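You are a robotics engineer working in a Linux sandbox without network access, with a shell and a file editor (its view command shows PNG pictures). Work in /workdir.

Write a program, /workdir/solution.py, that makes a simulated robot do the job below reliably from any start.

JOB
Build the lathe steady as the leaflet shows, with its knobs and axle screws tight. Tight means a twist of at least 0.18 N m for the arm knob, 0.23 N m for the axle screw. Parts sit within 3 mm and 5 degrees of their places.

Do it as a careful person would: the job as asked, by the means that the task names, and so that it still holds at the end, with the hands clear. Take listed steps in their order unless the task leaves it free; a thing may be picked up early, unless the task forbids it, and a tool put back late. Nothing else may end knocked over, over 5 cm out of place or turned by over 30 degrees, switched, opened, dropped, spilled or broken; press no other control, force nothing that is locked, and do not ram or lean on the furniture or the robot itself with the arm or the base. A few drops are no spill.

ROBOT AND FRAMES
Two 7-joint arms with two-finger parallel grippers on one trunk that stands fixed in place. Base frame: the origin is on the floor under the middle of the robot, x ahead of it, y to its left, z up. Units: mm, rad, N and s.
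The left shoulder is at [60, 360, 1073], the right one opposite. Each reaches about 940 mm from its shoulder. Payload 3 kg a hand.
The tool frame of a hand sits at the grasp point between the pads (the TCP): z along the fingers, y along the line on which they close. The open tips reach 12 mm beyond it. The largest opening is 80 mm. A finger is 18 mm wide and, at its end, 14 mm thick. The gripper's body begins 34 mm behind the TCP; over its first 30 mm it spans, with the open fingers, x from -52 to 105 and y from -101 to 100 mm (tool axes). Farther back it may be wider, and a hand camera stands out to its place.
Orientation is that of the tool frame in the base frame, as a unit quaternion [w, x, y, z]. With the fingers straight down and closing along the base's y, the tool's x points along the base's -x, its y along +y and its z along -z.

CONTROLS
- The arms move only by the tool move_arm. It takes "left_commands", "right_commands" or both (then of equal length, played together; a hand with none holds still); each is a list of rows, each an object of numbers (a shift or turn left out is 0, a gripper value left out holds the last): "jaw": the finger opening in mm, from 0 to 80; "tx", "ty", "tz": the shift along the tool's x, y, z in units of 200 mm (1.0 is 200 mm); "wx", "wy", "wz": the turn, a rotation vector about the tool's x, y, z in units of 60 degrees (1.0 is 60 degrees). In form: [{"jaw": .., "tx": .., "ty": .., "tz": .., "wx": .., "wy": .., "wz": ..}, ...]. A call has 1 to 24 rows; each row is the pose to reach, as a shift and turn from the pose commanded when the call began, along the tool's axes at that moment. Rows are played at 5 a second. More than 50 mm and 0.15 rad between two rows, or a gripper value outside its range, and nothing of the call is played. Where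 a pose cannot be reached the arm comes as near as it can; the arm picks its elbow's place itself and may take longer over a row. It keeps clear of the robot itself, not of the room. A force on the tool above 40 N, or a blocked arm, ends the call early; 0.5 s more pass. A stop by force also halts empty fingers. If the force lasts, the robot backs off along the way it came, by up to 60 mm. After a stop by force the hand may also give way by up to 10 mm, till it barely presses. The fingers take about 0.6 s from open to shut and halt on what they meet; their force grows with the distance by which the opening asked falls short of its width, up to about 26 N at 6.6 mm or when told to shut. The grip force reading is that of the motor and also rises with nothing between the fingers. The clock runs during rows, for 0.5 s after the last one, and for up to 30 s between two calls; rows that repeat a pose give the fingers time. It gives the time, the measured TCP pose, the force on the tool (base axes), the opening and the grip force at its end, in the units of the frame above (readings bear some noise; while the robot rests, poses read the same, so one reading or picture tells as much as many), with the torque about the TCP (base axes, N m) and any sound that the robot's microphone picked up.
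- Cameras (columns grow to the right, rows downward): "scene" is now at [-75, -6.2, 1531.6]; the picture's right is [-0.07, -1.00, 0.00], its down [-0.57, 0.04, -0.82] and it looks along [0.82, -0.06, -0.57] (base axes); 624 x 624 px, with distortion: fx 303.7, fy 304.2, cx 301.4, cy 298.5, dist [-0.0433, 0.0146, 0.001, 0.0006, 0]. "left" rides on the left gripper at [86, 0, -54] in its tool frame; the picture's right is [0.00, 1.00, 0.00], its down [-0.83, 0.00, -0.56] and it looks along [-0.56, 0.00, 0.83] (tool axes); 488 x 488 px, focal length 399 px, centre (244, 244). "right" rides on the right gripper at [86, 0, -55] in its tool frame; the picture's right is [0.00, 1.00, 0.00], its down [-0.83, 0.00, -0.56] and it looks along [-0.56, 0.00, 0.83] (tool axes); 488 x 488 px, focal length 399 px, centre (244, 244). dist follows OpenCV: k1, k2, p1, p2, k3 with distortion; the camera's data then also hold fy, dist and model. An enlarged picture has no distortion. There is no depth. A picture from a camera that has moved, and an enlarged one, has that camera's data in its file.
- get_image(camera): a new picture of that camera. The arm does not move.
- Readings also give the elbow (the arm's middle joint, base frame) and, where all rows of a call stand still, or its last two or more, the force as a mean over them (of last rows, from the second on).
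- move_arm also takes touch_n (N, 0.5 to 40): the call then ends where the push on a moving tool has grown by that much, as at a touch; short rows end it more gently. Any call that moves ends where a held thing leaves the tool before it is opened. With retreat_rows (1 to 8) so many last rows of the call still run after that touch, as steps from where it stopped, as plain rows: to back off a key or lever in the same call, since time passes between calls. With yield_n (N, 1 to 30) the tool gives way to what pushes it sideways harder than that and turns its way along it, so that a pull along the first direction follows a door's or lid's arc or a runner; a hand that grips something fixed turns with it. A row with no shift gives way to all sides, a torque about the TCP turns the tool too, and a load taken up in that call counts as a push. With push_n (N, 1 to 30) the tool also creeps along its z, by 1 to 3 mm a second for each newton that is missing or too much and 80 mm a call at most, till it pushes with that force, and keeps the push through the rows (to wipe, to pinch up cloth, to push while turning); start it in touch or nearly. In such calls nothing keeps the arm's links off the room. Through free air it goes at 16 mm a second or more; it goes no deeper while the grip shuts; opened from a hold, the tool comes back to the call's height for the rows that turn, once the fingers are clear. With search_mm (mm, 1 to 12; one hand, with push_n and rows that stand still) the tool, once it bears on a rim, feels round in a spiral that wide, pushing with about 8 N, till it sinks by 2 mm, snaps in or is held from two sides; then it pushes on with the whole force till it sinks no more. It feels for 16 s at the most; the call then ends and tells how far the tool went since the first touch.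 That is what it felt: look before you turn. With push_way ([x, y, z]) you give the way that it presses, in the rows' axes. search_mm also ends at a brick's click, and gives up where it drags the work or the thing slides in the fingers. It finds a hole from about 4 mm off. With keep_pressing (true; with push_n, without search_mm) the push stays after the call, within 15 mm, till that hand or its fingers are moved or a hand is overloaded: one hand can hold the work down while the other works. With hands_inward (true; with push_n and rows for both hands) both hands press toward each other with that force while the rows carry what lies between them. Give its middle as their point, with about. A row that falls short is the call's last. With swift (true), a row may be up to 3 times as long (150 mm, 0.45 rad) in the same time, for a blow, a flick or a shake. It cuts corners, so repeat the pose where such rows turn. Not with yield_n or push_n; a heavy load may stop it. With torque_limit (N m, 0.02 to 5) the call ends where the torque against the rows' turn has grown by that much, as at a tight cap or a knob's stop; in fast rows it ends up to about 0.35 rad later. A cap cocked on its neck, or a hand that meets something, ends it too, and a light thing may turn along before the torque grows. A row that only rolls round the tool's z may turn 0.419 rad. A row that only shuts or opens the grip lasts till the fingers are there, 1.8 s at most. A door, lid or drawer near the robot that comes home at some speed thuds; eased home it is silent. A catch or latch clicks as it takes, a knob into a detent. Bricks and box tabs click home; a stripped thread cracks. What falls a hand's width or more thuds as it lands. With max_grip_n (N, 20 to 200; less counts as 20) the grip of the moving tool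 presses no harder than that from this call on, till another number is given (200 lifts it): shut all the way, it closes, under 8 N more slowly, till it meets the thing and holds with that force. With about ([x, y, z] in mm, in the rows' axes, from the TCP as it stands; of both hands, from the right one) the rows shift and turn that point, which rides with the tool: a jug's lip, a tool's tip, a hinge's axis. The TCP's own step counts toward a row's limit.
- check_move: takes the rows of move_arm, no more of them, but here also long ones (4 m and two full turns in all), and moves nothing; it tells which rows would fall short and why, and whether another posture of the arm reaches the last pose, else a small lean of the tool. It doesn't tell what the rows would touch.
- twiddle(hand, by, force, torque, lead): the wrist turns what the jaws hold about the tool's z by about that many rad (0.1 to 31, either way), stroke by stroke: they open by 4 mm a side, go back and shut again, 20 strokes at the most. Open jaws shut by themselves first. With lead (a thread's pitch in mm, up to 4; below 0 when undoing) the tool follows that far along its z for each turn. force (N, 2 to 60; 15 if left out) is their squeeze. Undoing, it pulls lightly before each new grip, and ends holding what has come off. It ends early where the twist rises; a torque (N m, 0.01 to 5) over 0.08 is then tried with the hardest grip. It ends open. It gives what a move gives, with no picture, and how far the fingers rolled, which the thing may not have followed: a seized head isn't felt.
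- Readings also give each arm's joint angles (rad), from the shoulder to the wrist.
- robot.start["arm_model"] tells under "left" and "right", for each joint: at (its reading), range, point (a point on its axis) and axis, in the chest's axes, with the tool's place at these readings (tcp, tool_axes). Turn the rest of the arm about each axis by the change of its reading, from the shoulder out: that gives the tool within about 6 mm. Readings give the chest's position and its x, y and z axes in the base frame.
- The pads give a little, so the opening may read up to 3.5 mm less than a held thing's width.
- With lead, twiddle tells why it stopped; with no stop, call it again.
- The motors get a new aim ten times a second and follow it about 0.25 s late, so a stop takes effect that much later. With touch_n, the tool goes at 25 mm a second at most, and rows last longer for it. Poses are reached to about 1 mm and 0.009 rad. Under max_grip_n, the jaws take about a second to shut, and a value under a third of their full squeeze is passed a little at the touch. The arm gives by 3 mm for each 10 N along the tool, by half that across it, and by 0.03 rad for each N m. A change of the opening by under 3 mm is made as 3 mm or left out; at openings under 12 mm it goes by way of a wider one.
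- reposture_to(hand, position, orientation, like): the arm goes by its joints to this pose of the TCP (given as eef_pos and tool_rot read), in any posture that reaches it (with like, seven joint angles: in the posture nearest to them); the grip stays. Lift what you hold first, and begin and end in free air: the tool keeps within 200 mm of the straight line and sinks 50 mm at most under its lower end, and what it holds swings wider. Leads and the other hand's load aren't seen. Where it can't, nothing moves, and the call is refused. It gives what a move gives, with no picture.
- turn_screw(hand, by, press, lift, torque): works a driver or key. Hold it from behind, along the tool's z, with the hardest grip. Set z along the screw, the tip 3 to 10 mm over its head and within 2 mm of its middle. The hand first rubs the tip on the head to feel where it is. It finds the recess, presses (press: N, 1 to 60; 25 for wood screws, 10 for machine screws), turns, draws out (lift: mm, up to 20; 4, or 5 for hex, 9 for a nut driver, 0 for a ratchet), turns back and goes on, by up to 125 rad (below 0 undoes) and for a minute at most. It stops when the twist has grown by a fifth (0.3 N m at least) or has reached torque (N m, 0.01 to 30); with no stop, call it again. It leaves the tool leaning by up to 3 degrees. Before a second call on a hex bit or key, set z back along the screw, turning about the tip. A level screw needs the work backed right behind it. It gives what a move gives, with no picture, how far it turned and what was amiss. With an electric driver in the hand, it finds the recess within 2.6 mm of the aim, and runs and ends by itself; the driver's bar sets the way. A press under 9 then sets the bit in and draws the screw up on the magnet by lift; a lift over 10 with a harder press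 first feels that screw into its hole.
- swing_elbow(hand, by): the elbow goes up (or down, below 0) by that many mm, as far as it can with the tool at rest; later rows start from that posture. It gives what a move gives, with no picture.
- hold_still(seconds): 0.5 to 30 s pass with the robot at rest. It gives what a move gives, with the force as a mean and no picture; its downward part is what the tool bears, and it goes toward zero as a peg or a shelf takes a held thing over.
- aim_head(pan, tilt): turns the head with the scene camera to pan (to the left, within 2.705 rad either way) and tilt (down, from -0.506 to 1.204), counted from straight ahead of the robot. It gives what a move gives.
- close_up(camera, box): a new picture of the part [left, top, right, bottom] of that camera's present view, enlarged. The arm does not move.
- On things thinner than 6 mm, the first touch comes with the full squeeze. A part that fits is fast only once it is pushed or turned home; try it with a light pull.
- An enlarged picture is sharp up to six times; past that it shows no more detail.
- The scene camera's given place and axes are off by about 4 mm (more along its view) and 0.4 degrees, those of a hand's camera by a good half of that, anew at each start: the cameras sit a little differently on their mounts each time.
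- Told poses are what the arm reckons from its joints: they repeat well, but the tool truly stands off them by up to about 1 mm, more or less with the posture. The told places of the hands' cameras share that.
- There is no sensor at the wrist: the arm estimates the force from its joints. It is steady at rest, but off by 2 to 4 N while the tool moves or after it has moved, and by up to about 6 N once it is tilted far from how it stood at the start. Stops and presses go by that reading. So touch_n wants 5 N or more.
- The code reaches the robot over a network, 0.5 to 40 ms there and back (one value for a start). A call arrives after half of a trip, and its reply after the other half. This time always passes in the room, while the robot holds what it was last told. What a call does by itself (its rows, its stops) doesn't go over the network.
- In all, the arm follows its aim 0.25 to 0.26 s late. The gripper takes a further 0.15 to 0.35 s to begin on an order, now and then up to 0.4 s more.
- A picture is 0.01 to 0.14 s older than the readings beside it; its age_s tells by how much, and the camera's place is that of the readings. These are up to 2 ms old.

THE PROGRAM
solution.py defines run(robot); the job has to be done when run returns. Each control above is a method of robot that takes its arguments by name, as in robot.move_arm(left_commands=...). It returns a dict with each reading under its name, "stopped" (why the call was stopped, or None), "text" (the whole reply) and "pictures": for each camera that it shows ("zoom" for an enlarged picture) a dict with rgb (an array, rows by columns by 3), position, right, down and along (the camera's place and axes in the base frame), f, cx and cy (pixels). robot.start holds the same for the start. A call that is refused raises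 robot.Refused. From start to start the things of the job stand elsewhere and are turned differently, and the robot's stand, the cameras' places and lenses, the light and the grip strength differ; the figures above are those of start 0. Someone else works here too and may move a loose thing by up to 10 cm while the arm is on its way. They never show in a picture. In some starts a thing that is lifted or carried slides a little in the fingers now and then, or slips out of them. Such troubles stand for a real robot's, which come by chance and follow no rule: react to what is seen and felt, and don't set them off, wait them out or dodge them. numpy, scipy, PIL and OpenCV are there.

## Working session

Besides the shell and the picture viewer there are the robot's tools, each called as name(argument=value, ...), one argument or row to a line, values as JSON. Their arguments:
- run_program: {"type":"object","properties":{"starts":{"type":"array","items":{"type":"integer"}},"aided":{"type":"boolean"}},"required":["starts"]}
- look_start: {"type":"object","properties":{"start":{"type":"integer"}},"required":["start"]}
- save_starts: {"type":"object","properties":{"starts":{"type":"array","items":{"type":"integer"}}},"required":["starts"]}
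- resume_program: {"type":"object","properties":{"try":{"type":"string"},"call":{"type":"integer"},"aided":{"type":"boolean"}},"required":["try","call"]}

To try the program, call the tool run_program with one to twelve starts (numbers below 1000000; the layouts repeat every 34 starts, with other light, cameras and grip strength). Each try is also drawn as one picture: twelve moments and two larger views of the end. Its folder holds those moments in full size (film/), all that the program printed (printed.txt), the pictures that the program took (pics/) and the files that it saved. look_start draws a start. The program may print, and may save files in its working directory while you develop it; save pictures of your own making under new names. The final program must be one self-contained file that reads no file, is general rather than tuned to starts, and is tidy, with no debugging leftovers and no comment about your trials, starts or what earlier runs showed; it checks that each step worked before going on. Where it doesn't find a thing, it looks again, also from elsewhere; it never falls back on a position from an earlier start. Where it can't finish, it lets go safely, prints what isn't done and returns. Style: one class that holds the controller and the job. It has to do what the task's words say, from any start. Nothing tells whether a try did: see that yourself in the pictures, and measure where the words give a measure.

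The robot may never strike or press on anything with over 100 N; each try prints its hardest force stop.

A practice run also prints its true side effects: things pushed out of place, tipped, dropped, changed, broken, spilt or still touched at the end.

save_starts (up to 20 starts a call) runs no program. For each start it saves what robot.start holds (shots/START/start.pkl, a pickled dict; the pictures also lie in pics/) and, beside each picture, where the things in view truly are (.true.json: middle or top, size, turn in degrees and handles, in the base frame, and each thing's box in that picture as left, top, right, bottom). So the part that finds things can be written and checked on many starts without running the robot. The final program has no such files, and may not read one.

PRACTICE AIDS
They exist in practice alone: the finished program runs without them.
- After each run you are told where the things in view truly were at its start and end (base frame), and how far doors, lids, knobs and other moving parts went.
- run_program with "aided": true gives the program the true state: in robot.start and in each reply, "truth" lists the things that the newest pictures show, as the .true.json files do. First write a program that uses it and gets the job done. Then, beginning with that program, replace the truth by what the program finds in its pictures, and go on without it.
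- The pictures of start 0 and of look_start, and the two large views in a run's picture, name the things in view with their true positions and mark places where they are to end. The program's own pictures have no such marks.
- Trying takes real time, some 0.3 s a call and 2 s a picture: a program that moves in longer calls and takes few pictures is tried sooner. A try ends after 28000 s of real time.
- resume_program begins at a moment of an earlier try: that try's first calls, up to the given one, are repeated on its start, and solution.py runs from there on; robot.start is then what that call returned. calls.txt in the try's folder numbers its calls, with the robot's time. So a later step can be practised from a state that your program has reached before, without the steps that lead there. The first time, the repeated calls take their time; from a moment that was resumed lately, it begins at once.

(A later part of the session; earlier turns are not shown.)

```bash
cd /workdir && sed -n 680,912p src/g_ctrl.py; cat devtail.py; cat tails/key1.py
```

```text
        self.fitted["screw", index] = shifted(seat, UP * rise)
        self.set_jaw(hand, stance.opening)
        self.withdraw(hand)
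        self.confirm(hand, "screw", index)

    def take_key(self):
        """Draws the key out of its block, with the fingers along its shaft."""
        hand = "right"
        for look in (True, False):
            frame = self.key.pose
            outward = frame[:3, 1] * np.sign(frame[0, 1])
            frames = [turned(frame, np.cross(outward, UP) * lean, apply(frame, UP * KEY_GRIP)) for lean in deg(np.arange(0, 5.1, 0.5))]
            grip = key_grip(frame)
            tool = next((tool for tool in frames @ grip.tool if posture(hand, tool)[0] < 708), frames[-1] @ grip.tool)
            if look:
                self.travel(hand, shifted(tool, -tool[:3, 2] * HOVER), 45)
                self.see_key(hand)
        self.seize(self.key, Bag(hand=hand, grip=grip, opening=45), tool, -tool[:3, 2])
        self.key.stowed = False
        if self.withdraw(hand, 62, -tool[:3, 2]):
            raise RuntimeError("the key did not come out")

    def head_of(self, index, ring):
        return apply(ring @ self.fitted["screw", index], UP * MODELS["screw"].height)

    def tighten_screw(self, index):
        """Drives a screw home with the key."""
        if self.held is None:
            self.take_key()
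        hand, seat = self.held.hand, seat_of("screw", index, self.fitted)
        for _ in range(6):
            head = self.head_of(index, self.ring)
            yaw = bearing(head - SHOULDERS[hand]) + deg(45)
            self.travel(hand, tool_pose(head + UP * (KEY_GRIP + 35), yaw))
            self.see_held()
            if tilt_of(self.tool(hand) @ self.held.part) > deg(3):
                raise RuntimeError("the key has swung in the fingers")
            head = self.head_of(index, self.seat_in(self.see_ring(hand), "screw", index))
            tool = tool_pose(head, yaw)
            tool = shifted(tool, head - apply(tool, self.held.part[:3, 3]))
            if self.lower(hand, shifted(tool, UP * 6), 6.0, ((14, 8), (0, 3))) > 3:
                raise RuntimeError("the key was stopped above the screw")
            reply = self.call("turn_screw", hand=hand, by=60.0, press=10.0, lift=5.0, torque=SCREW_TORQUE)
            rise = max(0.0, (self.fitted["screw", index] - seat)[2, 3] - PITCH * reply.get("turned", 0) / (2 * np.pi))
            self.fitted["screw", index] = shifted(seat, UP * rise)
            self.free_key(index)
            if "twist" in (reply["stopped"] or ""):
                self.tight.add(("screw", index))
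                return
        raise RuntimeError("the screw did not draw tight")

    def free_key(self, index):
        """Eases the key out of a screw's socket, in which it jams unless it stands upright and free of twist."""
        held, level = self.held, self.head_of(index, self.ring)[2]
        key = self.tool(held.hand) @ held.part
        tip = np.r_[key[:2, 3], min(key[2, 3], level - 3)]
        for rounds in range(1, 4):
            upright = level_pose(tip, bearing(key[:3, 0]) + deg(3))
            sways = [heading(row * np.pi / 3) * deg(0.8) * rounds + UP * deg(3) * np.sin(row * np.pi / 2) for row in range(18)]
            frames = [shifted(turned(upright, sway, tip), UP * 0.7 * row) for row, sway in enumerate(sways)]
            self.play(held.hand, [upright @ inverse(held.part)] * 2 + [frame @ inverse(held.part) for frame in frames])
            self.glide(held.hand, shifted(upright, UP * 30) @ inverse(held.part), 8, settle=2)
            found = self.sight_ring(held.hand)
            if found.match > 0.45 and np.linalg.norm((self.head_of(index, found.pose) - tip)[:2]) < 6:
                self.ring = found.pose
                return
            self.lower(held.hand, upright @ inverse(held.part), 6.0, ((8, 5), (0, 2)))
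        self.withdraw(held.hand)

    def return_key(self):
        """Puts the key back into its block as it stood."""
        held, self.attempt = self.held, None
        hand, stood = held.hand, held.origin.tool @ held.origin.grip.part
        for _ in range(3):
            self.travel(hand, shifted(stood, stood[:3, 2] * 75) @ inverse(held.part))
            self.see_held()
            board = fit([self.look(hand)], MODELS["board"].layers[2:], self.board, [1, 1, 0, 0, 0, 0], 2).pose
            up = stood[:3, 2]
            tool = pose(apply(board, KEY_BLOCK) - up * 41, stood[:3, :3]) @ inverse(held.part)
            height = self.lower(hand, tool, 7.0, ((55, 10), (44, 4), (34, 1.5), (0, 3)), up)
            if 38 < height < 45:
                self.move(hand, [{}] * 3, push_n=8, search_mm=3, push_way=(-up @ tool[:3, :3]).tolist())
                height = (self.tool(hand) - tool)[:3, 3] @ up
            if height < 8:
                self.release(45, up)
                self.see_key(hand)
                return
            self.withdraw(hand, 62 - min(height, 45), up)
        raise RuntimeError("the key would not go into its block")

    def see_key(self, hand):
        """Corrects the key's pose in its block from where a hand is."""
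        found = fit_key([self.look(hand)], self.board, self.key.pose)
        self.key.stowed = found.match > 0.3
        if not self.key.stowed:
            raise RuntimeError("the key is not in its block")
        self.key.pose = found.pose

    # ------------------------------------------------------------ the job

    def place_ring(self):
        """Slides the ring a little, if that is needed to bring all its seats within reach."""
        for _ in range(10):
            if ring_cost(self.ring, 798) < 99:
                return
            fixed = build_up(self.bench, solids_of([self.key]))
            choices, places = [], ring_places(self.ring, self.home, self.board)
            for cost, goal in places[:80]:
                lane = [placed(blend(self.ring, goal, share), solid) for share in (0, 0.33, 0.67, 1) for solid in RING_LANE]
                mask = build_up(np.zeros(MAP_SIZE, np.float32), lane)
                if fixed[mask > 0].max() < self.board[2, 3] + 1:
                    blockers = [thing for thing in self.loose if height_at(mask, apply(thing.pose, MODELS[thing.kind].skin)).any()]
                    choices.append(Bag(cost=cost + 0.7 * len(blockers), goal=goal, lane=lane, blockers=blockers))
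            choice = cheapest(choices)
            if not choice:
                raise RuntimeError("the ring has no room to move")
            if choice.blockers:
                plan = self.plan_clearing(choice.blockers[0], choice.lane)
                if not plan:
                    raise RuntimeError("a part is in the ring's way")
                self.shift(plan)
            else:
                self.slide_ring(choice.goal)
        raise RuntimeError("the ring could not be brought within reach")

    def slide_ring(self, goal):
        others = solids_of([*self.loose, self.key])
        rooms = [margins(build_up(self.bench, others + solids_of([Bag(kind=kind, pose=ring @ frame) for (kind, _), frame in self.fitted.items()])
                                  + solids_of([Bag(kind="ring", pose=ring)])[1:])) for ring in (self.ring, goal)]
        choices = ring_grips()
        plan = cheapest(plan for hand in HANDS for plan in pairings(
            *[stances(hand, ring[None], choices, room, 0.0, self.bias) for ring, room in zip((self.ring, goal), rooms)]))
        if not plan:
            raise RuntimeError("the ring cannot be gripped")
        stance, hand, self.attempt = plan.pick, plan.pick.hand, plan.pick.tool
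        self.travel(hand, shifted(stance.tool, UP * HOVER), stance.opening)
        self.see_ring(hand)
        self.seize(Bag(kind="ring"), stance, self.ring @ stance.grip.tool)
        start, self.held = self.ring, None
        stopped = self.play(hand, [blend(start, goal, share) @ stance.grip.tool for share in np.linspace(0, 1, 16)[1:]], touch_n=25)
        self.ring = shifted(self.tool(hand) @ stance.grip.part, 0)
        self.ring = level_pose(np.r_[self.ring[:2, 3], start[2, 3]], bearing(self.ring[:3, 0]))
        self.set_jaw(hand, stance.opening)
        self.withdraw(hand)
        self.see_ring(hand)
        if stopped:
            raise RuntimeError("the ring met something")

    def regroup(self):
        """After a setback: frees the hands and looks again at the ring and at the place where it happened."""
        for hand in HANDS:
            if self.tool(hand)[2, 3] < BENCH_LEVEL + 150:
                self.withdraw(hand)
            self.untangle(hand)
        if self.board is None:
            return
        if self.held:
            self.return_key() if self.held.kind == "key" else self.set_down(self.held.origin)
        stations = self.tour(self.stations_near(self.ring, self.ring if self.attempt is None else self.attempt))
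        found = fit(sum(stations, []), assembly(self.fitted), self.ring, [5, 5, 0, 0, 0, 0.05], 10, slack=SLACK)
        if found.match > 0.45:
            self.ring = found.pose
        else:
            self.seek_ring()
        if self.unchecked:
            self.confirm(*self.unchecked)
        self.take_stock(stations)

    def persist(self, step, *arguments):
        """Carries out a step, and tries again after a setback."""
        for _ in range(6):
            try:
                if self.unsure:
                    self.regroup()
                    self.unsure = False
                return step(*arguments)
            except (RuntimeError, self.robot.Refused) as setback:
                print("Setback:", setback)
                self.unsure = True
                self.flops += [] if self.attempt is None else [self.attempt]
        raise RuntimeError("too many setbacks")

    def next_step(self):
        """The first step of the leaflet that is still to do, with its arguments."""
        for kind, index in self.fitted:
            if kind == "arm" and ("washer", index) not in self.fitted and abs(self.slot_offset(index)) > 1.3:
                return self.centre_arm, index
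            if kind == "knob" and (kind, index) not in self.tight:
                return self.tighten_knob, index
            if kind == "screw" and (kind, index) not in self.snug:
                return self.start_screw, index
        for kind in ORDER:
            if sum(key[0] == kind for key in self.fitted) < COUNTS[kind]:
                return self.add, kind
        for index in range(len(STUDS)):
            if ("screw", index) not in self.tight:
                return self.tighten_screw, index
        return (self.return_key,) if self.held else None

    def build(self):
        self.persist(self.get_bearings)
        for _ in range(60):
            if self.next_step():
                self.persist(self.advance)

    def advance(self):
        if self.next_step():
            step, *arguments = self.next_step()
            step(*arguments)

    def wind_up(self):
        """Puts back what is still held and takes the hands away."""
        if self.held:
            self.persist(self.return_key if self.held.kind == "key" else self.regroup)
        for hand in HANDS:
            self.travel(hand, PARKED[hand], 80)

    def undone(self):
        wanted = [(kind, index) for kind in ORDER for index in range(COUNTS[kind])]
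        return ([f"{kind} {index + 1} is not mounted" for kind, index in wanted if (kind, index) not in self.fitted]
                + [f"{kind} {index + 1} is not tight" for kind, index in self.fitted
                   if kind in THREAD_START and (kind, index) not in self.tight]
                + ["the key is not in its block"] * bool(self.key and not self.key.stowed))


def run(robot):
    builder = Builder(robot)
    for stage in (builder.build, builder.wind_up):
        try:
            stage()
        except (RuntimeError, robot.Refused) as trouble:
            print("Giving up:", trouble)
    print("Not done: " + "; ".join(builder.undone()) if builder.undone() else "The lathe steady is built.")


# ======== development logging (not part of the final program)
import sys, time, traceback, pickle
LOG = open('log.txt', 'w')
np.set_printoptions(precision=2, suppress=True, linewidth=220)
DEV = Bag(depth=0, calls=0, b=None, truth={}, pics=0, t0=time.time())
def log(*a):
    t = DEV.b.state['t'] if DEV.b else 0
    print('%4d %6.1f %s' % (DEV.calls, t, ' ' * DEV.depth) + ' '.join(str(x) for x in a), file=LOG, flush=True)
def desc(F):
    return '%s tilt%.1f>%d yaw%.1f' % (F[:3, 3].round(1), np.degrees(tilt_of(F)), np.degrees(bearing(F[:3, 2])), np.degrees(bearing(F[:3, 0])))
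def tdesc(F):
    yaw, lean = attitude(F)
    return '%s yaw%d lean%d>%d' % (F[:3, 3].round(1), np.degrees(yaw), np.degrees(np.linalg.norm(lean)), np.degrees(bearing(lean)))
def short(x):
    if isinstance(x, np.ndarray) and x.shape == (4, 4): return tdesc(x) if x[2, 2] < -0.2 else desc(x)
    if isinstance(x, Bag):
        if hasattr(x, 'push'): return 'PLAN PUSH cost %.1f | %s | %s %s -> %s' % (x.push.cost, short(x.thing), x.push.hand, tdesc(x.push.tool), x.push.end[:3, 3].round())
        if hasattr(x, 'pick'): return 'PLAN idx %s cost %.1f | %s | pick %s | put %s' % (getattr(x, 'index', '?'), x.cost, short(getattr(x, 'thing', '')), short(x.pick), short(x.put))
        if hasattr(x, 'grip') and hasattr(x, 'tool'): return '%s %s g%s%s open%d' % (x.hand, tdesc(x.tool), x.grip.family, x.grip.tool[:3, 3].round(1), x.opening)
        if hasattr(x, 'pose'): return '%s %s m%.2f' % (getattr(x, 'kind', ''), desc(x.pose), getattr(x, 'merit', 0))
        return ''
    if isinstance(x, float): return '%.2f' % x
    if isinstance(x, (list, tuple)): return ''
    return str(x) if isinstance(x, (str, int, bool, np.floating, np.bool_)) else ''
def traced(name, args=True, result=True):
    inner = getattr(Builder, name)
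    def outer(self, *a, **k):
        DEV.b = self
        if args: log('>' + name, *[short(x) for x in a[:args if args is not True else None]])
        DEV.depth += 1; t = time.process_time()
        try: r = inner(self, *a, **k)
        except Exception as e:
            if not getattr(e, 'told', 0): log('!!', name, repr(e)); e.told = 1
            raise
        finally: DEV.depth -= 1
        if result and r is not None: log('<' + name, short(r), '(%.0fs)' % (time.process_time() - t) if time.process_time() - t > 3 else '')
        return r
    setattr(Builder, name, outer)
for n in 'centre_arm get_bearings slide_ring add regroup start_screw free_key tighten_knob tighten_screw take_key return_key wind_up seek_ring calibrate'.split(): traced(n)
for n in 'pick set_down mount push'.split(): traced(n, 1 if n == 'mount' else 0)
traced('confirm', 0); traced('plan', 0); traced('plan_clearing', 0); traced('insert', 0)
_call = Builder.call
def call(self, control, **k):
    DEV.b = self
    try: r = _call(self, control, **k)
    except self.robot.Refused as e: log('REFUSED', control, e); raise
    DEV.calls += 1
    if r.get('truth'):
        DEV.truth = r['truth']
    hand = k.get('hand') or ('left' if 'left_commands' in k else 'right')
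    if r['stopped'] or control in ('twiddle', 'turn_screw', 'swing_elbow', 'reposture_to') or 'search_mm' in k or 'push_n' in k:
        extra = [l for l in r['text'].split('\n') if not l.startswith(('stopped', 'stops so', 't:', 'left_', 'right_', 'chest', 'head')) and 'joints allow' not in l and 'truth' not in l]
        log('*', control, {a: b for a, b in k.items() if 'commands' not in a and a != 'hand'}, tdesc(self.tool(hand)), 'F', r.get(hand + '_wrist_force'), 'Tz', r.get(hand + '_ft_torque', [0] * 3)[2], 'w', self.jaw(hand), str(r['stopped'])[:110], extra or '')
    return r
Builder.call = call
_lower = Builder.lower
def lower(self, hand, target, *a, **k):
    r = _lower(self, hand, target, *a, **k); e = inverse(target) @ self.tool(hand)
    log('lower', hand, 'off', (self.tool(hand) - target)[:3, 3], 'rot %.1f' % np.degrees(np.linalg.norm(turn_vector(e[:3, :3]))), 'F', self.state[hand + '_wrist_force'], 'str %d' % posture(hand, target)[0]); return r
Builder.lower = lower
_jaw = Builder.set_jaw
def set_jaw(self, hand, opening):
    _jaw(self, hand, opening)
    if opening == 0: log('shut', self.jaw(hand))
Builder.set_jaw = set_jaw
NAMES = {'steady foot': 'foot', 'slotted arm': 'arm', 'clamp washer': 'washer', 'brass axle': 'axle', 'steady wheel': 'wheel', 'arm knob': 'knob', 'axle screw': 'screw', 'steady ring': 'ring'}
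def overlay(shots, layers, F, tag, focus=None):
    s = shots[0]; im = np.ascontiguousarray(s.image.astype(np.uint8))
    for u in project(s, apply(F, outline(s, layers, F, 4, focus)[0])): im[int(u[1] + .5), int(u[0] + .5)] = (255, 0, 255)
    cv2.imwrite('f%04d_%s.jpg' % (DEV.calls, tag), im[..., ::-1], [cv2.IMWRITE_JPEG_QUALITY, 92])
_fit = fit
def fit(shots, layers, frame, *a, **k):
    r = _fit(shots, layers, frame, *a, **k); who = sys._getframe(1).f_code.co_name
    if who == '<genexpr>': who = sys._getframe(2).f_code.co_name
    who = who.replace('sight_ring', 'see_ring')
    if who in ('see_ring', 'see_held', 'seat_in', 'see_seated', 'regroup', 'get_bearings', 'return_key', 'fit_key'):
        if who in ('see_ring', 'see_seated', 'see_held'): DEV.fits.append((r, frame, shots, layers)); return r
        log('fit', who, 'd', (r.pose - frame)[:3, 3], 'r', np.degrees(turn_vector(r.pose[:3, :3] @ frame[:3, :3].T)).round(1), 'match %.2f/%d' % (r.match, r.seen))
        if len(shots) == 1 and who != 'seat_in': overlay(shots, layers, r.pose, who)
    return r
DEV.fits = []
def summed(name):
    inner = getattr(Builder, name)
    def outer(self, *a):
        res = None
        try: res = inner(self, *a); return res
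        finally:
            if DEV.fits:
                F = DEV.fits[0][1]; r, _, shots, layers = max(DEV.fits, key=lambda f: f[0].match + 9 * (f[0].pose is getattr(res, 'pose', None) or self.held is not None and f[0].pose is self.held.part))
                log('fit', name, 'd', (r.pose - F)[:3, 3], 'r', np.degrees(turn_vector(r.pose[:3, :3] @ F[:3, :3].T)).round(1)[0 if name == 'see_held' else 2:], 'match %.2f/%d' % (r.match, r.seen), 'of', ' '.join('%d' % (100 * f[0].match) for f in DEV.fits) if len(DEV.fits) > 1 else '')
                overlay(shots, layers, r.pose, name); DEV.fits = []
    setattr(Builder, name, outer)
summed('sight_ring'); summed('see_seated'); summed('see_held')
_examine = examine
def examine(kind, shots, frame, ground, reach):
    r = _examine(kind, shots, frame, ground, reach)
    if sys._getframe(1).f_code.co_name == 'see_loose':
        log('seen', short(r), 'd', centre_of(r) - apply(frame, MODELS[kind].middle)); overlay(shots, MODELS[kind].layers, r.pose, 'pick')
    return r
_stock = Builder.take_stock
def take_stock(self, stations):
    r = _stock(self, stations); log('stock: ring', desc(self.ring), 'key', desc(self.key.pose), 'missing', {k: self.missing(k) for k in COUNTS if self.missing(k)})
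    for k in COUNTS: log('   ', k, *['%s t%d m%.2f;' % (centre_of(t).round().astype(int), np.degrees(tilt_of(t.pose)), t.merit) for t in self.loose if t.kind == k])
    return r
Builder.take_stock = take_stock
_persist = Builder.persist
def persist(self, step, *a):
    r = _persist(self, step, *a)
    state = {k: v for k, v in vars(self).items() if k not in ('robot', 'state', 'bench')}
    state['bench'] = self.bench.astype(np.float16) if not hasattr(DEV, 'saved') or DEV.saved is not self.bench else None; DEV.saved = self.bench
    pickle.dump(state, open('state%04d.pkl' % DEV.calls, 'wb'))
    return r
Builder.persist = persist
_run = run
def run(robot):
    try: _run(robot)
    except Exception: log(traceback.format_exc()); raise
    finally:
        log('END undone', DEV.b.undone(), 'real %.0f' % (time.time() - DEV.t0), 'cpu %.0f' % time.process_time())

_plan1 = Builder.plan
def plan1(self, kind):
    old = COUNTS[kind]; COUNTS[kind] = 1
    try: return _plan1(self, kind)
    finally: COUNTS[kind] = old
Builder.plan = plan1
Builder.place_ring = lambda self: None
_call2 = Builder.call
def call2(self, control, **k):
    r = _call2(self, control, **k)
    if getattr(DEV, 'verbose', 0) and control == 'move_arm':
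        log('   .', tdesc(self.tool('right')), 'F', r.get('right_wrist_force'), 'T', r.get('right_ft_torque'))
    return r
Builder.call = call2
def verbose(name):
    inner = getattr(Builder, name)
    def outer(self, *a):
        DEV.verbose = 1
        try: return inner(self, *a)
        finally: DEV.verbose = 0
    setattr(Builder, name, outer)
verbose('free_key')
def build(self):
    self.persist(self.get_bearings)
    for kind in ORDER[1:]:
        self.persist(lambda: (kind, 0) in self.fitted or self.add(kind))
        if kind == 'arm' and abs(self.slot_offset(0)) > 1.3: self.persist(self.centre_arm, 0)
        if kind == 'knob': self.persist(self.tighten_knob, 0)
    self.persist(self.start_screw, 0)
    for _ in range(4): self.persist(self.tighten_screw, 0)
    log('UNDO TEST')
    real = Builder.call
    def undo(self, control, **k):
        if control == 'turn_screw':
            k.update(by=-1.0, torque=0.22); r = real(self, control, **k); log('undo', r['text'][:400].replace('\n', ' | ')); return {**r, 'stopped': 'twist', 'turned': 0}
        return real(self, control, **k)
    Builder.call = undo; self.persist(self.tighten_screw, 0); Builder.call = real
    self.persist(self.return_key)
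    stance = self.grip_seated('knob', 0, grips('knob', True)[:1])
    r = self.call('twiddle', hand=stance.hand, by=-0.8, torque=0.19); self.set_jaw(stance.hand, stance.opening); self.withdraw(stance.hand); self.confirm(stance.hand, 'knob', 0)
    log('TANGLE TEST')
    try: self.travel('right', tool_pose([558, -363, 900], 0, deg(72), 0))
    except (RuntimeError, self.robot.Refused) as e: log('expected', e)
    log(self.state['right_joint angles']); self.untangle('right'); log(self.state['right_joint angles'], tdesc(self.tool('right')))
Builder.build = build
```

```bash
cd /workdir && cat src/f_plan.py src/b_models.py
```

```text
# ---------------------------------------------------------------- ways to hold a part

# width: between the pads; span: the stretch of the part's height that the pads may bear on, of which they need `least`;
# tcp: its height in a straight grip; twins: turns about z that leave the part alike; tilt: the most (degrees) between
# fingers and axis; entry: the height over its seat at which the part meets its peg or hole; drop: a fall that it takes.
HOLDS = {
    "foot": Bag(width=28.0, span=(5, 29), least=8, tcp=21.0, twins=2, tilt=36, entry=16.0, drop=2.0),
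    "arm": Bag(width=28.0, span=(0.5, 11.5), least=3.5, tcp=16.7, twins=1, tilt=28, entry=28.0, drop=2.0),
    "washer": Bag(width=26.0, span=(0.5, 8.5), least=3.5, tcp=13.5, twins=24, tilt=55, entry=16.0, drop=3.0),
    "knob": Bag(width=28.5, span=(10, 21), least=5, tcp=19.0, twins=6, tilt=136, entry=7.0, drop=0.8),
    "axle": Bag(width=12.0, span=(12, 29), least=7, tcp=27.0, twins=24, tilt=136, entry=6.0, drop=0.8),
    "wheel": Bag(width=38.0, span=(2.5, 15.5), least=5, tcp=17.0, twins=24, tilt=55, entry=19.0, drop=3.0),
    "screw": Bag(width=5.7, span=(7, 34), least=9, tcp=28.0, twins=24, tilt=118, entry=35.5, drop=3.0),
}
FINGERS_DOWN, KEY_GRIP = np.diag([-1.0, 1.0, -1.0]), 106.0
RING_LANE = (cylinder(129, 0, 30), block(68, 148, 0, 30, (-120, 0)))
CLEARANCES = ((4, 16, 0.0), (2, 12, 0.7), (1, 8, 2.0), (0, 5, 5.0))  # free margin, extra opening, cost


def make_grip(rotation, anchor, spot, width, cost=0.0, family=None, across=True):
    """A grip: `part` is the part's pose in the tool frame, with its point `anchor` at a spot (x, z) of the pads.

    With a direct grip the part can be mounted, and is let go `rise` above its seat. `doubt` is the play that
    the pads leave to the part.
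    """
    part = pose(np.array([spot[0], 0, spot[1]]) - rotation @ anchor, rotation)
    return Bag(part=part, tool=inverse(part), width=width, cost=cost, family=family, across=across, direct=False, rise=0.0,
               doubt=[1.5, 0.1, 1.5, 0.01, 0.05, 0.01])


def bearing_length(kind, grip, anchor, spin):
    """The length on which the pads bear on the part, or zero if a wider piece of it is in the hand's way."""
    hold, points = HOLDS[kind], apply(grip.part, MODELS[kind].skin)
    beside = (np.abs(points[:, 1]) > grip.width / 2 + 0.6) & (np.abs(points[:, 0]) < 9.2) & (points[:, 2] < 12.5)
    if beside.any() or points[:, 2].min() < -31:
        return 0.0
    lengths = []
    for x in (-5.7, 5.7) if kind == "knob" and not spin else (anchor[0],):
        line = apply(grip.part, np.linspace([x, 0, hold.span[0]], [x, 0, hold.span[1]], 40))
        lengths.append(((np.abs(line[:, 0]) < 8.3) & (line[:, 2] > -4.5) & (line[:, 2] < 11)).mean() * np.ptp(hold.span))
    return min(lengths)


def grips_across(kind):
    """Grips that close across the part's axis."""
    hold, found = HOLDS[kind], []
    middle = np.mean(hold.span)
    anchors = {"arm": [(x, 0, middle) for x in (0, -16, 16)], "foot": [(x, 0, middle) for x in (0, -20, 20)],
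               "screw": [(0, 0, middle + z) for z in (-2, -1, 0, 1, 2)]}.get(kind, [(0, 0, middle)])
    for tilt, spin, anchor in product(range(-135, 136, 9), {"arm": (0, 180), "knob": (0, 30)}.get(kind, (0,)), anchors):
        if abs(tilt) > hold.tilt:
            continue
        rotation = turn([0, deg(tilt), 0]) @ FINGERS_DOWN @ turn(UP * deg(spin))
        depths = (3.5, 6, 7.8, 9.5, 11, 12.5) if tilt else hold.tcp - middle + np.array([0, 1.5, 3, 5, 8])
        for spot in product((0,) if kind in BARS else (0, -3, 3, -6, 6), depths):
            grip = make_grip(rotation, anchor, spot, 31.6 if spin == 30 else hold.width, 0.0, (tilt, spin))
            length = bearing_length(kind, grip, anchor, spin)
            if length < hold.least:
                continue
            grip.cost = (4 * hold.least / length + 0.1 * abs(spot[0]) + 0.03 * abs(anchor[0]) + 0.5 * (spin == 30)
                         + 0.03 * abs(tilt) * (kind != "screw"))
            if kind == "screw":
                depth = min(9.0, apply(grip.tool, fingers(0, 0, 99))[:, 2].min() - 1.3)
                grip.direct, grip.rise = depth > 5.5 and 25 < abs(tilt) < 65, hold.entry - depth
                grip.cost += (0.3 * (9 - depth) + 1.5 * (tilt > 0)) * grip.direct
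            else:
                grip.direct = not tilt and not spot[0] and spin != 30
                grip.cost += 0.1 * spot[1] * grip.direct
                if grip.direct:
                    grip.doubt = [1.5, 0.1, 1.5, 0.003, 0.02, 0.003] if kind in BARS else [0.3, 0.1, 2, 0.003, 0.01, 0.01]
            found.append(grip)
    return found


def grips_on_flange(kind):
    """Grips that close across the flange of a lying part."""
    flange = MODELS[kind].solids[1]
    return [make_grip(turn([0, deg(tilt), 0]) @ FINGERS_DOWN, flange.frame[:3, 3], spot, 2 * flange.half[0],
                      6 + 0.2 * abs(spot[0]) + 0.2 * spot[1], (tilt, 2), False)
            for tilt in (*range(45, 136, 9), *range(-135, -44, 9)) for spot in product((0, -3.5, 3.5, -6, 6), (6, 8, 9.5))]


def grips_along(kind):
    """Grips that close on the two ends of a lying part."""
    shape = MODELS[kind]
    return [make_grip(turn([deg(skew), 0, 0]), shape.middle, spot, shape.height, 8 + 0.2 * abs(spot[0]) + 0.2 * spot[1], (skew, 1), False)
            for skew in (*range(70, 111, 10), *range(-110, -69, 10)) for spot in product((0, -4, 4), (5, 6.5, 8))]


@cache
def grips(kind, direct=False):
    found = grips_across(kind) + (grips_on_flange(kind) + grips_along(kind) if kind in ("screw", "axle") else [])
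    return [grip for grip in found if grip.direct or not direct]


def ring_grips():
    """Grips on the ring's band, with one finger in the bore."""
    return [make_grip(FINGERS_DOWN @ turn(UP * (side * np.pi / 2 - a)), heading(a) * 96, (0, depth), 58.0, depth / 3)
            for a in deg(np.arange(-135, 136, 15)) for side in (1, -1) for depth in (17, 24)]


def head_grip():
    """The grip on a screw's head, with the fingertips."""
    head = MODELS["screw"].solids[-1]
    return make_grip(FINGERS_DOWN, UP * head.cloud[:, 2].min(), (0, 13), 2 * head.half[0])


def key_grip(frame):
    """The grip on the key's handle, from above, with the camera toward the robot's left."""
    grip = make_grip(FINGERS_DOWN @ turn(UP * np.pi * (frame[1, 0] > 0)), UP * KEY_GRIP, (0, 0), 20.0)
    grip.doubt = [1.5, 0.3, 1.5, 0.01, 0.04, 0.01]
    return grip


def lies(frame):
    return abs(frame[2, 2]) < 0.7


def twins(kind, frame):
    """The poses in which a part looks as it does in this one. One that lies on its side may also be rolled a little."""
    count = HOLDS[kind].twins
    if count == 24 and tilt_of(frame) > 0.02:
        frame = pose(frame[:3, 3], turn(UP * bearing(frame[:3, 2])) @ turn([0, tilt_of(frame), 0]))
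    spins = np.arange(count) * 360 / count
    if lies(frame):
        spins = np.add.outer(spins[::12 if count == 24 else 1], np.arange(-18, 19, 6)).ravel()
    return np.array([frame @ level_pose((0, 0, 0), spin) for spin in deg(spins)])


def nearest_twin(kind, frame, like):
    """The twin of a part's pose that is turned least against another pose."""
    if kind in DISCS and frame[:3, 2] @ like[:3, 2] < 0:
        frame = frame @ pose(2 * MODELS[kind].middle, turn([np.pi, 0, 0]))
    count, own = HOLDS[kind].twins, frame[:3, :3].T @ like[:3, :3]
    spin = np.arctan2(own[1, 0] - own[0, 1], own[0, 0] + own[1, 1])
    return frame @ level_pose((0, 0, 0), spin if count == 24 or lies(frame) else spin - wrap(spin, 2 * np.pi / count))


# ---------------------------------------------------------------- planning

def margins(heights):
    """A height map widened by each margin that the planner asks about."""
    return {margin: widen(heights, margin) for margin in (0, 1, 2, 4, 7)}


def tightness(room, tools, width):
    """The cost of the lack of room around tool poses, and the opening that the fingers can have there."""
    cost, opening = np.full(len(tools), np.inf), np.zeros(len(tools))
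    left = np.flatnonzero((headroom(room[0], tools, fingers(width, width + 5, 99)) > 0.7)
                          & (headroom(room[7], tools, HAND_CORNERS) > 3))
    for margin, extra, price in CLEARANCES:
        wide = min(80.0, width + extra)
        clear = headroom(room[margin], tools[left], fingers(width, wide)) > 0.7
        cost[left[clear]], opening[left[clear]], left = price, wide, left[~clear]
    clear = np.isfinite(cost)
    spare = headroom(room[7], tools[clear], HAND)
    cost[clear] += np.where(spare > 3, 1.5 * ramp(-spare, -12, -3), np.inf)
    return cost, opening


def stances(hand, frames, choices, room, rise=None, bias=None):
    """For each grip that has room at one of a part's twin poses, the best way: cost, tool pose and opening.

    rise lifts the part (by default by the grip's own rise); bias adds a cost for tool poses.
    """
    if not choices:
        return {}
    tools = frames[None] @ np.array([grip.tool for grip in choices])[:, None]
    tools[..., 2, 3] += np.array([[grip.rise] for grip in choices]) if rise is None else rise
    which, _ = usable = np.nonzero((np.abs(tools[..., 2, 1]) < 0.36) & (tools[..., 2, 2] < -0.3))
    tools, widths = tools[usable], np.array([grip.width for grip in choices])[which]
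    cost = (strain(hand, tools) * 3 + 0.2 * np.abs(posture(hand, tools)[2] + 0.4) + 8 * np.abs(tools[:, 2, 1])
            + 3 * (1 + tools[:, 2, 2]) + (bias(tools) if bias else 0))
    openings = np.zeros(len(tools))
    for width in np.unique(widths):
        group = np.isfinite(cost) & (widths == width)
        price, openings[group] = tightness(room, tools[group], float(width))
        cost[group] += price
    best = {}
    for index in np.argsort(cost)[:np.isfinite(cost).sum()]:
        grip = choices[which[index]]
        best.setdefault(id(grip), Bag(hand=hand, grip=grip, tool=tools[index], opening=openings[index], cost=cost[index]))
    return best


def pairings(picks, puts):
    """Plans made of a pick and a put with the same grip."""
    return [Bag(pick=pick, put=puts[key], cost=pick.cost + pick.grip.cost + puts[key].cost)
            for key, pick in picks.items() if key in puts]


def cheapest(plans):
    return min(plans, key=lambda plan: plan.cost, default=None)


def varied(picks, each=4):
    """The best few picks of each family of grips."""
    families = {}
    for key, pick in sorted(picks.items(), key=lambda item: item[1].cost + item[1].grip.cost):
        families.setdefault(pick.grip.family, []).append((key, pick))
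    return {key: pick for members in families.values() for key, pick in members[:each] + members[each::5]}


def resting_places(kind, tilt, board, heights, rank):
    """Poses in which a part can lie on level, free ground, in the order given by rank(middles)."""
    grid = [(x, y, 0) for x in (-178, -141, *range(-120, 101, 30)) for y in range(-480, 481, 25)]
    spots, wide, narrow, found = apply(board, grid), widen(heights, 7), -widen(-heights, 3), []
    for rotation in attitudes(kind, [tilt], 30):
        points = (MODELS[kind].skin - MODELS[kind].middle) @ rotation.T
        tops = height_at(wide, spots[:, None] + points).max(1)
        floors = height_at(narrow, spots[:, None] + points[points[:, 2] < points[:, 2].min() + 3]).min(1)
        for spot, top in zip(spots[tops - floors < 1], tops[tops - floors < 1]):
            if abs(top - board[2, 3]) < BOARD_TOP + 1:
                found.append(centred(kind, np.r_[spot[:2], top - points[:, 2].min()], rotation))
    ranks = rank(np.array([apply(frame, MODELS[kind].middle) for frame in found]).reshape(-1, 3))
    return [found[index] for index in np.argsort(ranks)[:np.isfinite(ranks).sum()]]


def plan_setting_down(kind, picks, rests, room, bias, sequel):
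    """The best way to take a part to one of the rests. sequel(rest) is the cost of going on from there."""
    plans = []
    for rest in rests[:900]:
        frames = twins(kind, rest)
        plan = cheapest(plan for hand, own in picks.items() for plan in pairings(
            own, stances(hand, frames, [pick.grip for pick in own.values()], room, HOLDS[kind].drop, bias)))
        if plan:
            plan.cost += sequel(rest)
            plans += [plan] if np.isfinite(plan.cost) else []
        if len(plans) >= (16 if kind in ("screw", *BARS) else 8):
            break
    return cheapest(plans)


def pushes(hand, thing, way, length, room, own, bias):
    """Ways to push a thing with shut fingers, `length` mm along a level direction. `own` is the thing's height map."""
    points, tips = apply(thing.pose, MODELS[thing.kind].skin), fingers(0, 0)
    aim = points[points[:, 2] > points[:, 2].max() - 2].mean(0) * [1, 1, 0]
    leans = [(0, 0), *product(deg([20, 40]), bearing(aim - SHOULDERS[hand]) + deg([0, 60, -60, 120, -120]))]
    for yaw, (lean, toward) in product(bearing(way) + deg([0, 90, 180, 270]), leans):
        tool = tool_pose(aim, yaw, lean, toward)
        path = np.array([shifted(tool, way * step - tool[:3, 2] * [9, 9, 0]) for step in np.arange(-75, length, 3)])
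        floors, tops = -headroom(room[2], path, tips), -headroom(own, path, tips)
        levels = np.maximum.accumulate(floors[::-1])[::-1] + 1.5
        for start in np.flatnonzero((tops < levels)[:20] & (tops.max() > levels + 4)[:20])[-1:]:
            lane = path[start:start + length // 3 + 2] + pose(UP * levels[start], np.zeros((3, 3))) * [[1], [1], [1], [0]]
            cost = 3 * strain(hand, lane).max() + lean + (levels[start] - points[:, 2].min()) / 10 + np.max(bias(lane[:1]))
            if np.isfinite(cost) and headroom(room[7], lane[::3], HAND).min() > 3:
                yield Bag(hand=hand, tool=lane[0], end=lane[-1], cost=cost)


def plan_push(thing, room, bias, sequel):
    """The best push that brings a thing to where the cost sequel(pose) of going on is finite."""
    points, plans = apply(thing.pose, MODELS[thing.kind].skin), []
    own, ground = widen(build_up(np.zeros(MAP_SIZE, np.float32), solids_of([thing])), 3), terrain(room[0])
    for way in map(heading, deg(np.arange(0, 360, 22.5))):
        for length in (30, 60, 90, 120):
            lane = points + way * np.arange(3, length + 25, 3)[:, None, None]
            under = height_at(ground.narrow, lane)
            if (under > lane[..., 2] + 1.5).any() or under.min() < points[:, 2].min() - 25:
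                break
            push = cheapest(push for hand in HANDS for push in pushes(hand, thing, way, length, room, own, bias))
            if push:
                push.cost += length / 40 + sequel(lowered(thing.kind, shifted(thing.pose, way * length), ground))
                plans += [push] if np.isfinite(push.cost) else []
    return cheapest(plans)


def seat_of(kind, index, fitted):
    """Where a part belongs, in the ring's frame. What sits on an arm's inner end follows that arm."""
    if kind == "foot":
        return level_pose([-134, 0, RING_TOP], np.pi / 2)
    stud = level_pose(heading(STUDS[index]) * STUD_RADIUS, STUDS[index])
    arm = stud @ pose([-SLOT, 0, RING_TOP])
    if kind in ("arm", "washer", "knob"):
        return {"arm": arm, "washer": shifted(stud, UP * 30), "knob": shifted(stud, UP * 39)}[kind]
    return fitted.get(("arm", index), arm) @ pose([HOLE, 0, {"axle": 6, "wheel": 17, "screw": 0.5}[kind]])


def assembly(fitted):
    """The layers of the ring and of the parts on it, in the ring's frame, from the lowest up."""
    layers = [layer(*[placed(frame, solid) for solid in part.solids], dark=part.dark,
                    marks=[(apply(frame, points), frame[:3, :3] @ facing) for points, facing in part.marks])
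              for (kind, _), frame in fitted.items() for part in MODELS[kind].layers]
    bare = [RING_TOP + sum(MODELS[kind].height for kind in ("arm", "washer") if (kind, index) in fitted) for index in range(3)]
    pegs = [cylinder(3, low, STUD_TOP, heading(a)[:2] * STUD_RADIUS, 0.8) for a, low in zip(STUDS, bare)]
    layers += [*MODELS["ring"].layers[:2], layer(*pegs, *MODELS["ring"].layers[2].solids[3:])]
    return sorted(layers, key=lambda part: max(solid.cloud[:, 2].max() for solid in part.solids))


def ring_cost(frame, reach=790):
    """How hard the seats of a ring in this pose are to reach: 99 or more if one is beyond `reach`."""
    studs = apply(frame, [heading(a) * STUD_RADIUS for a in STUDS])
    axle = np.hypot(*(frame[:3, 3] - SHOULDERS["right"])[:2]) + STUD_RADIUS - SLOT + HOLE
    left, right = (np.hypot(*(studs - SHOULDERS[hand])[:, :2].T) for hand in HANDS)
    left, right, axle = (6 * ramp(span, 765, 800) ** 2 + 99 * (span > reach) for span in (left, right, axle))
    return np.minimum(left, 3 + right).sum() + axle


def ring_places(ring, home, board):
    """Poses close to the ring's first one in which every seat is within reach of a hand: (cost, pose), best first."""
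    found = []
    for x, y, yaw in product(range(-45, 46, 5), range(-45, 46, 5), range(-27, 28, 3)):
        frame = level_pose(home[:3, 3] + [x, y, 0], bearing(home[:3, 0]) + deg(yaw))
        studs = apply(inverse(board) @ frame, [heading(a) * STUD_RADIUS for a in STUDS])
        moved = max(np.linalg.norm(apply(frame, point) - apply(home, point)) for point in ((0, 0, 0), (-12.5, 0, 0)))
        if moved < 44 and studs[:, 0].min() > -148 and ring_cost(frame) < 99:
            away = np.linalg.norm(frame[:3, 3] - ring[:3, 3]) / 60 + abs(wrap(bearing(frame[:3, 0]) - bearing(ring[:3, 0])))
            found.append((ring_cost(frame) + away, frame))
    return sorted(found, key=lambda place: place[0])
# ---------------------------------------------------------------- the parts

RING_TOP, STUD_TOP, STUD_RADIUS, SLOT, HOLE = 18.0, 46.0, 104.0, 17.0, -45.0
STUDS = deg([0, 120, 240])
BOARD_TOP, KEY_BLOCK = 9.0, np.array([110.0, -290.0, 45.0])


def hollow(solid, bore):
    return Bag(**{**vars(solid), "bore": bore})


def rounded(length, width, low, high, radius):
    cuts = np.array([[0, 1, 1], [1, 0, 1], [1, 1, 0], [0.42, 0.42, 0.42]]) * radius
    cloud = np.vstack([block(length - 2 * x, width - 2 * y, low + z, high - z).cloud for x, y, z in cuts])
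    return Bag(**{**vars(block(length, width, low, high)), "cloud": cloud})


def cone(narrow, wide, low, high):
    return Bag(**{**vars(cylinder(wide, low, high)), "cloud": np.vstack([circle(narrow, low), circle(wide, high)])})


def opening(radius, z, centre=(0, 0), facing=UP):
    return circle(radius, z, centre), facing


def model(*layers, height):
    solids = [solid for part in layers for solid in part.solids]
    return Bag(layers=layers, solids=solids, height=height, middle=UP * height / 2,
               skin=np.vstack([skin(solid) for solid in solids]))


MODELS = {
    "board": model(
        layer(block(305, 795, -0.1, 0), dark=True),
        layer(block(160, 24, 0, 12, (-50, -292)), block(160, 24, 0, 28, (-50, -355)),
              marks=[opening(radius, z, (x, y)) for x in (-115, -50, 15)
                     for radius, z, y in ((5.4, 12, -292), (3.3, 28, -355))]),
        layer(block(36, 40, 0, KEY_BLOCK[2], KEY_BLOCK[:2]), marks=[opening(3.8, KEY_BLOCK[2], KEY_BLOCK[:2])]),
        height=0),
    "ring": model(
        layer(hollow(cylinder(125, 0, RING_TOP), 66), block(60, 140, 0, RING_TOP, (-120, 0)),
              marks=[(circle(67.5, RING_TOP, corners=64), UP)]),
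        layer(*[block(44, 6.5, RING_TOP, RING_TOP + 3.6, (heading(a) * 96.6 + heading(a + np.pi / 2) * side)[:2], a)
                for a in STUDS for side in (-18, 18)], dark=True),
        layer(*[cylinder(3, RING_TOP, STUD_TOP, heading(a)[:2] * STUD_RADIUS, 0.8) for a in STUDS],
              *[cylinder(4, RING_TOP, RING_TOP + 16, (-134, y), 0.9) for y in (-40, 40)]),
        height=36),
    "foot": model(
        layer(block(120, 28, 0, 30), marks=[opening(4.3, z, (x, 0), UP * np.sign(z - 1))
                                            for x in (-40, 40) for z in (0, 30)]),
        height=30),
    "arm": model(
        layer(block(118, 28, 0, 12), marks=[opening(5.3, 12, (HOLE, 0)), (rectangle(23, 6.9, 12, (SLOT, 0)), UP)]),
        height=12),
    "washer": model(
        layer(cylinder(13, 0, 9, chamfer=0.5), marks=[opening(3.4, 8.6), opening(3.4, 0.4, facing=-UP)]),
        height=9),
    "knob": model(
        layer(cylinder(7, 0, 9, chamfer=0.5)),
        layer(cylinder(12.7, 9, 22, chamfer=1),
              *[cylinder(4.4, 9, 22, heading(a)[:2] * 11.4, 1, 16) for a in deg(np.arange(0, 360, 60))], dark=True),
        height=22),
    "axle": model(
        layer(cylinder(5, 0, 6, chamfer=0.5), cylinder(9, 6, 11, chamfer=0.6), cylinder(6, 11, 30, chamfer=0.6),
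              marks=[opening(3.1, 29.2)]),
        height=30),
    "wheel": model(
        layer(cylinder(19, 0.4, 17.6, chamfer=2, corners=28),
              marks=[opening(6.25, 17.5), opening(6.25, 0.5, facing=-UP)]),
        height=18),
    "screw": model(
        layer(cylinder(2.85, 0, 35.5, chamfer=0.9), cylinder(8.9, 35.5, 36.8), cylinder(4.8, 36.8, 42, chamfer=0.4),
              dark=True),
        height=42),
    "key": model(
        layer(cylinder(2.5, 0, 76), dark=True),
        layer(cone(4.1, 7.9, 76, 92), rounded(75.5, 19.8, 92, 114, 3)),
        height=114),
}
```

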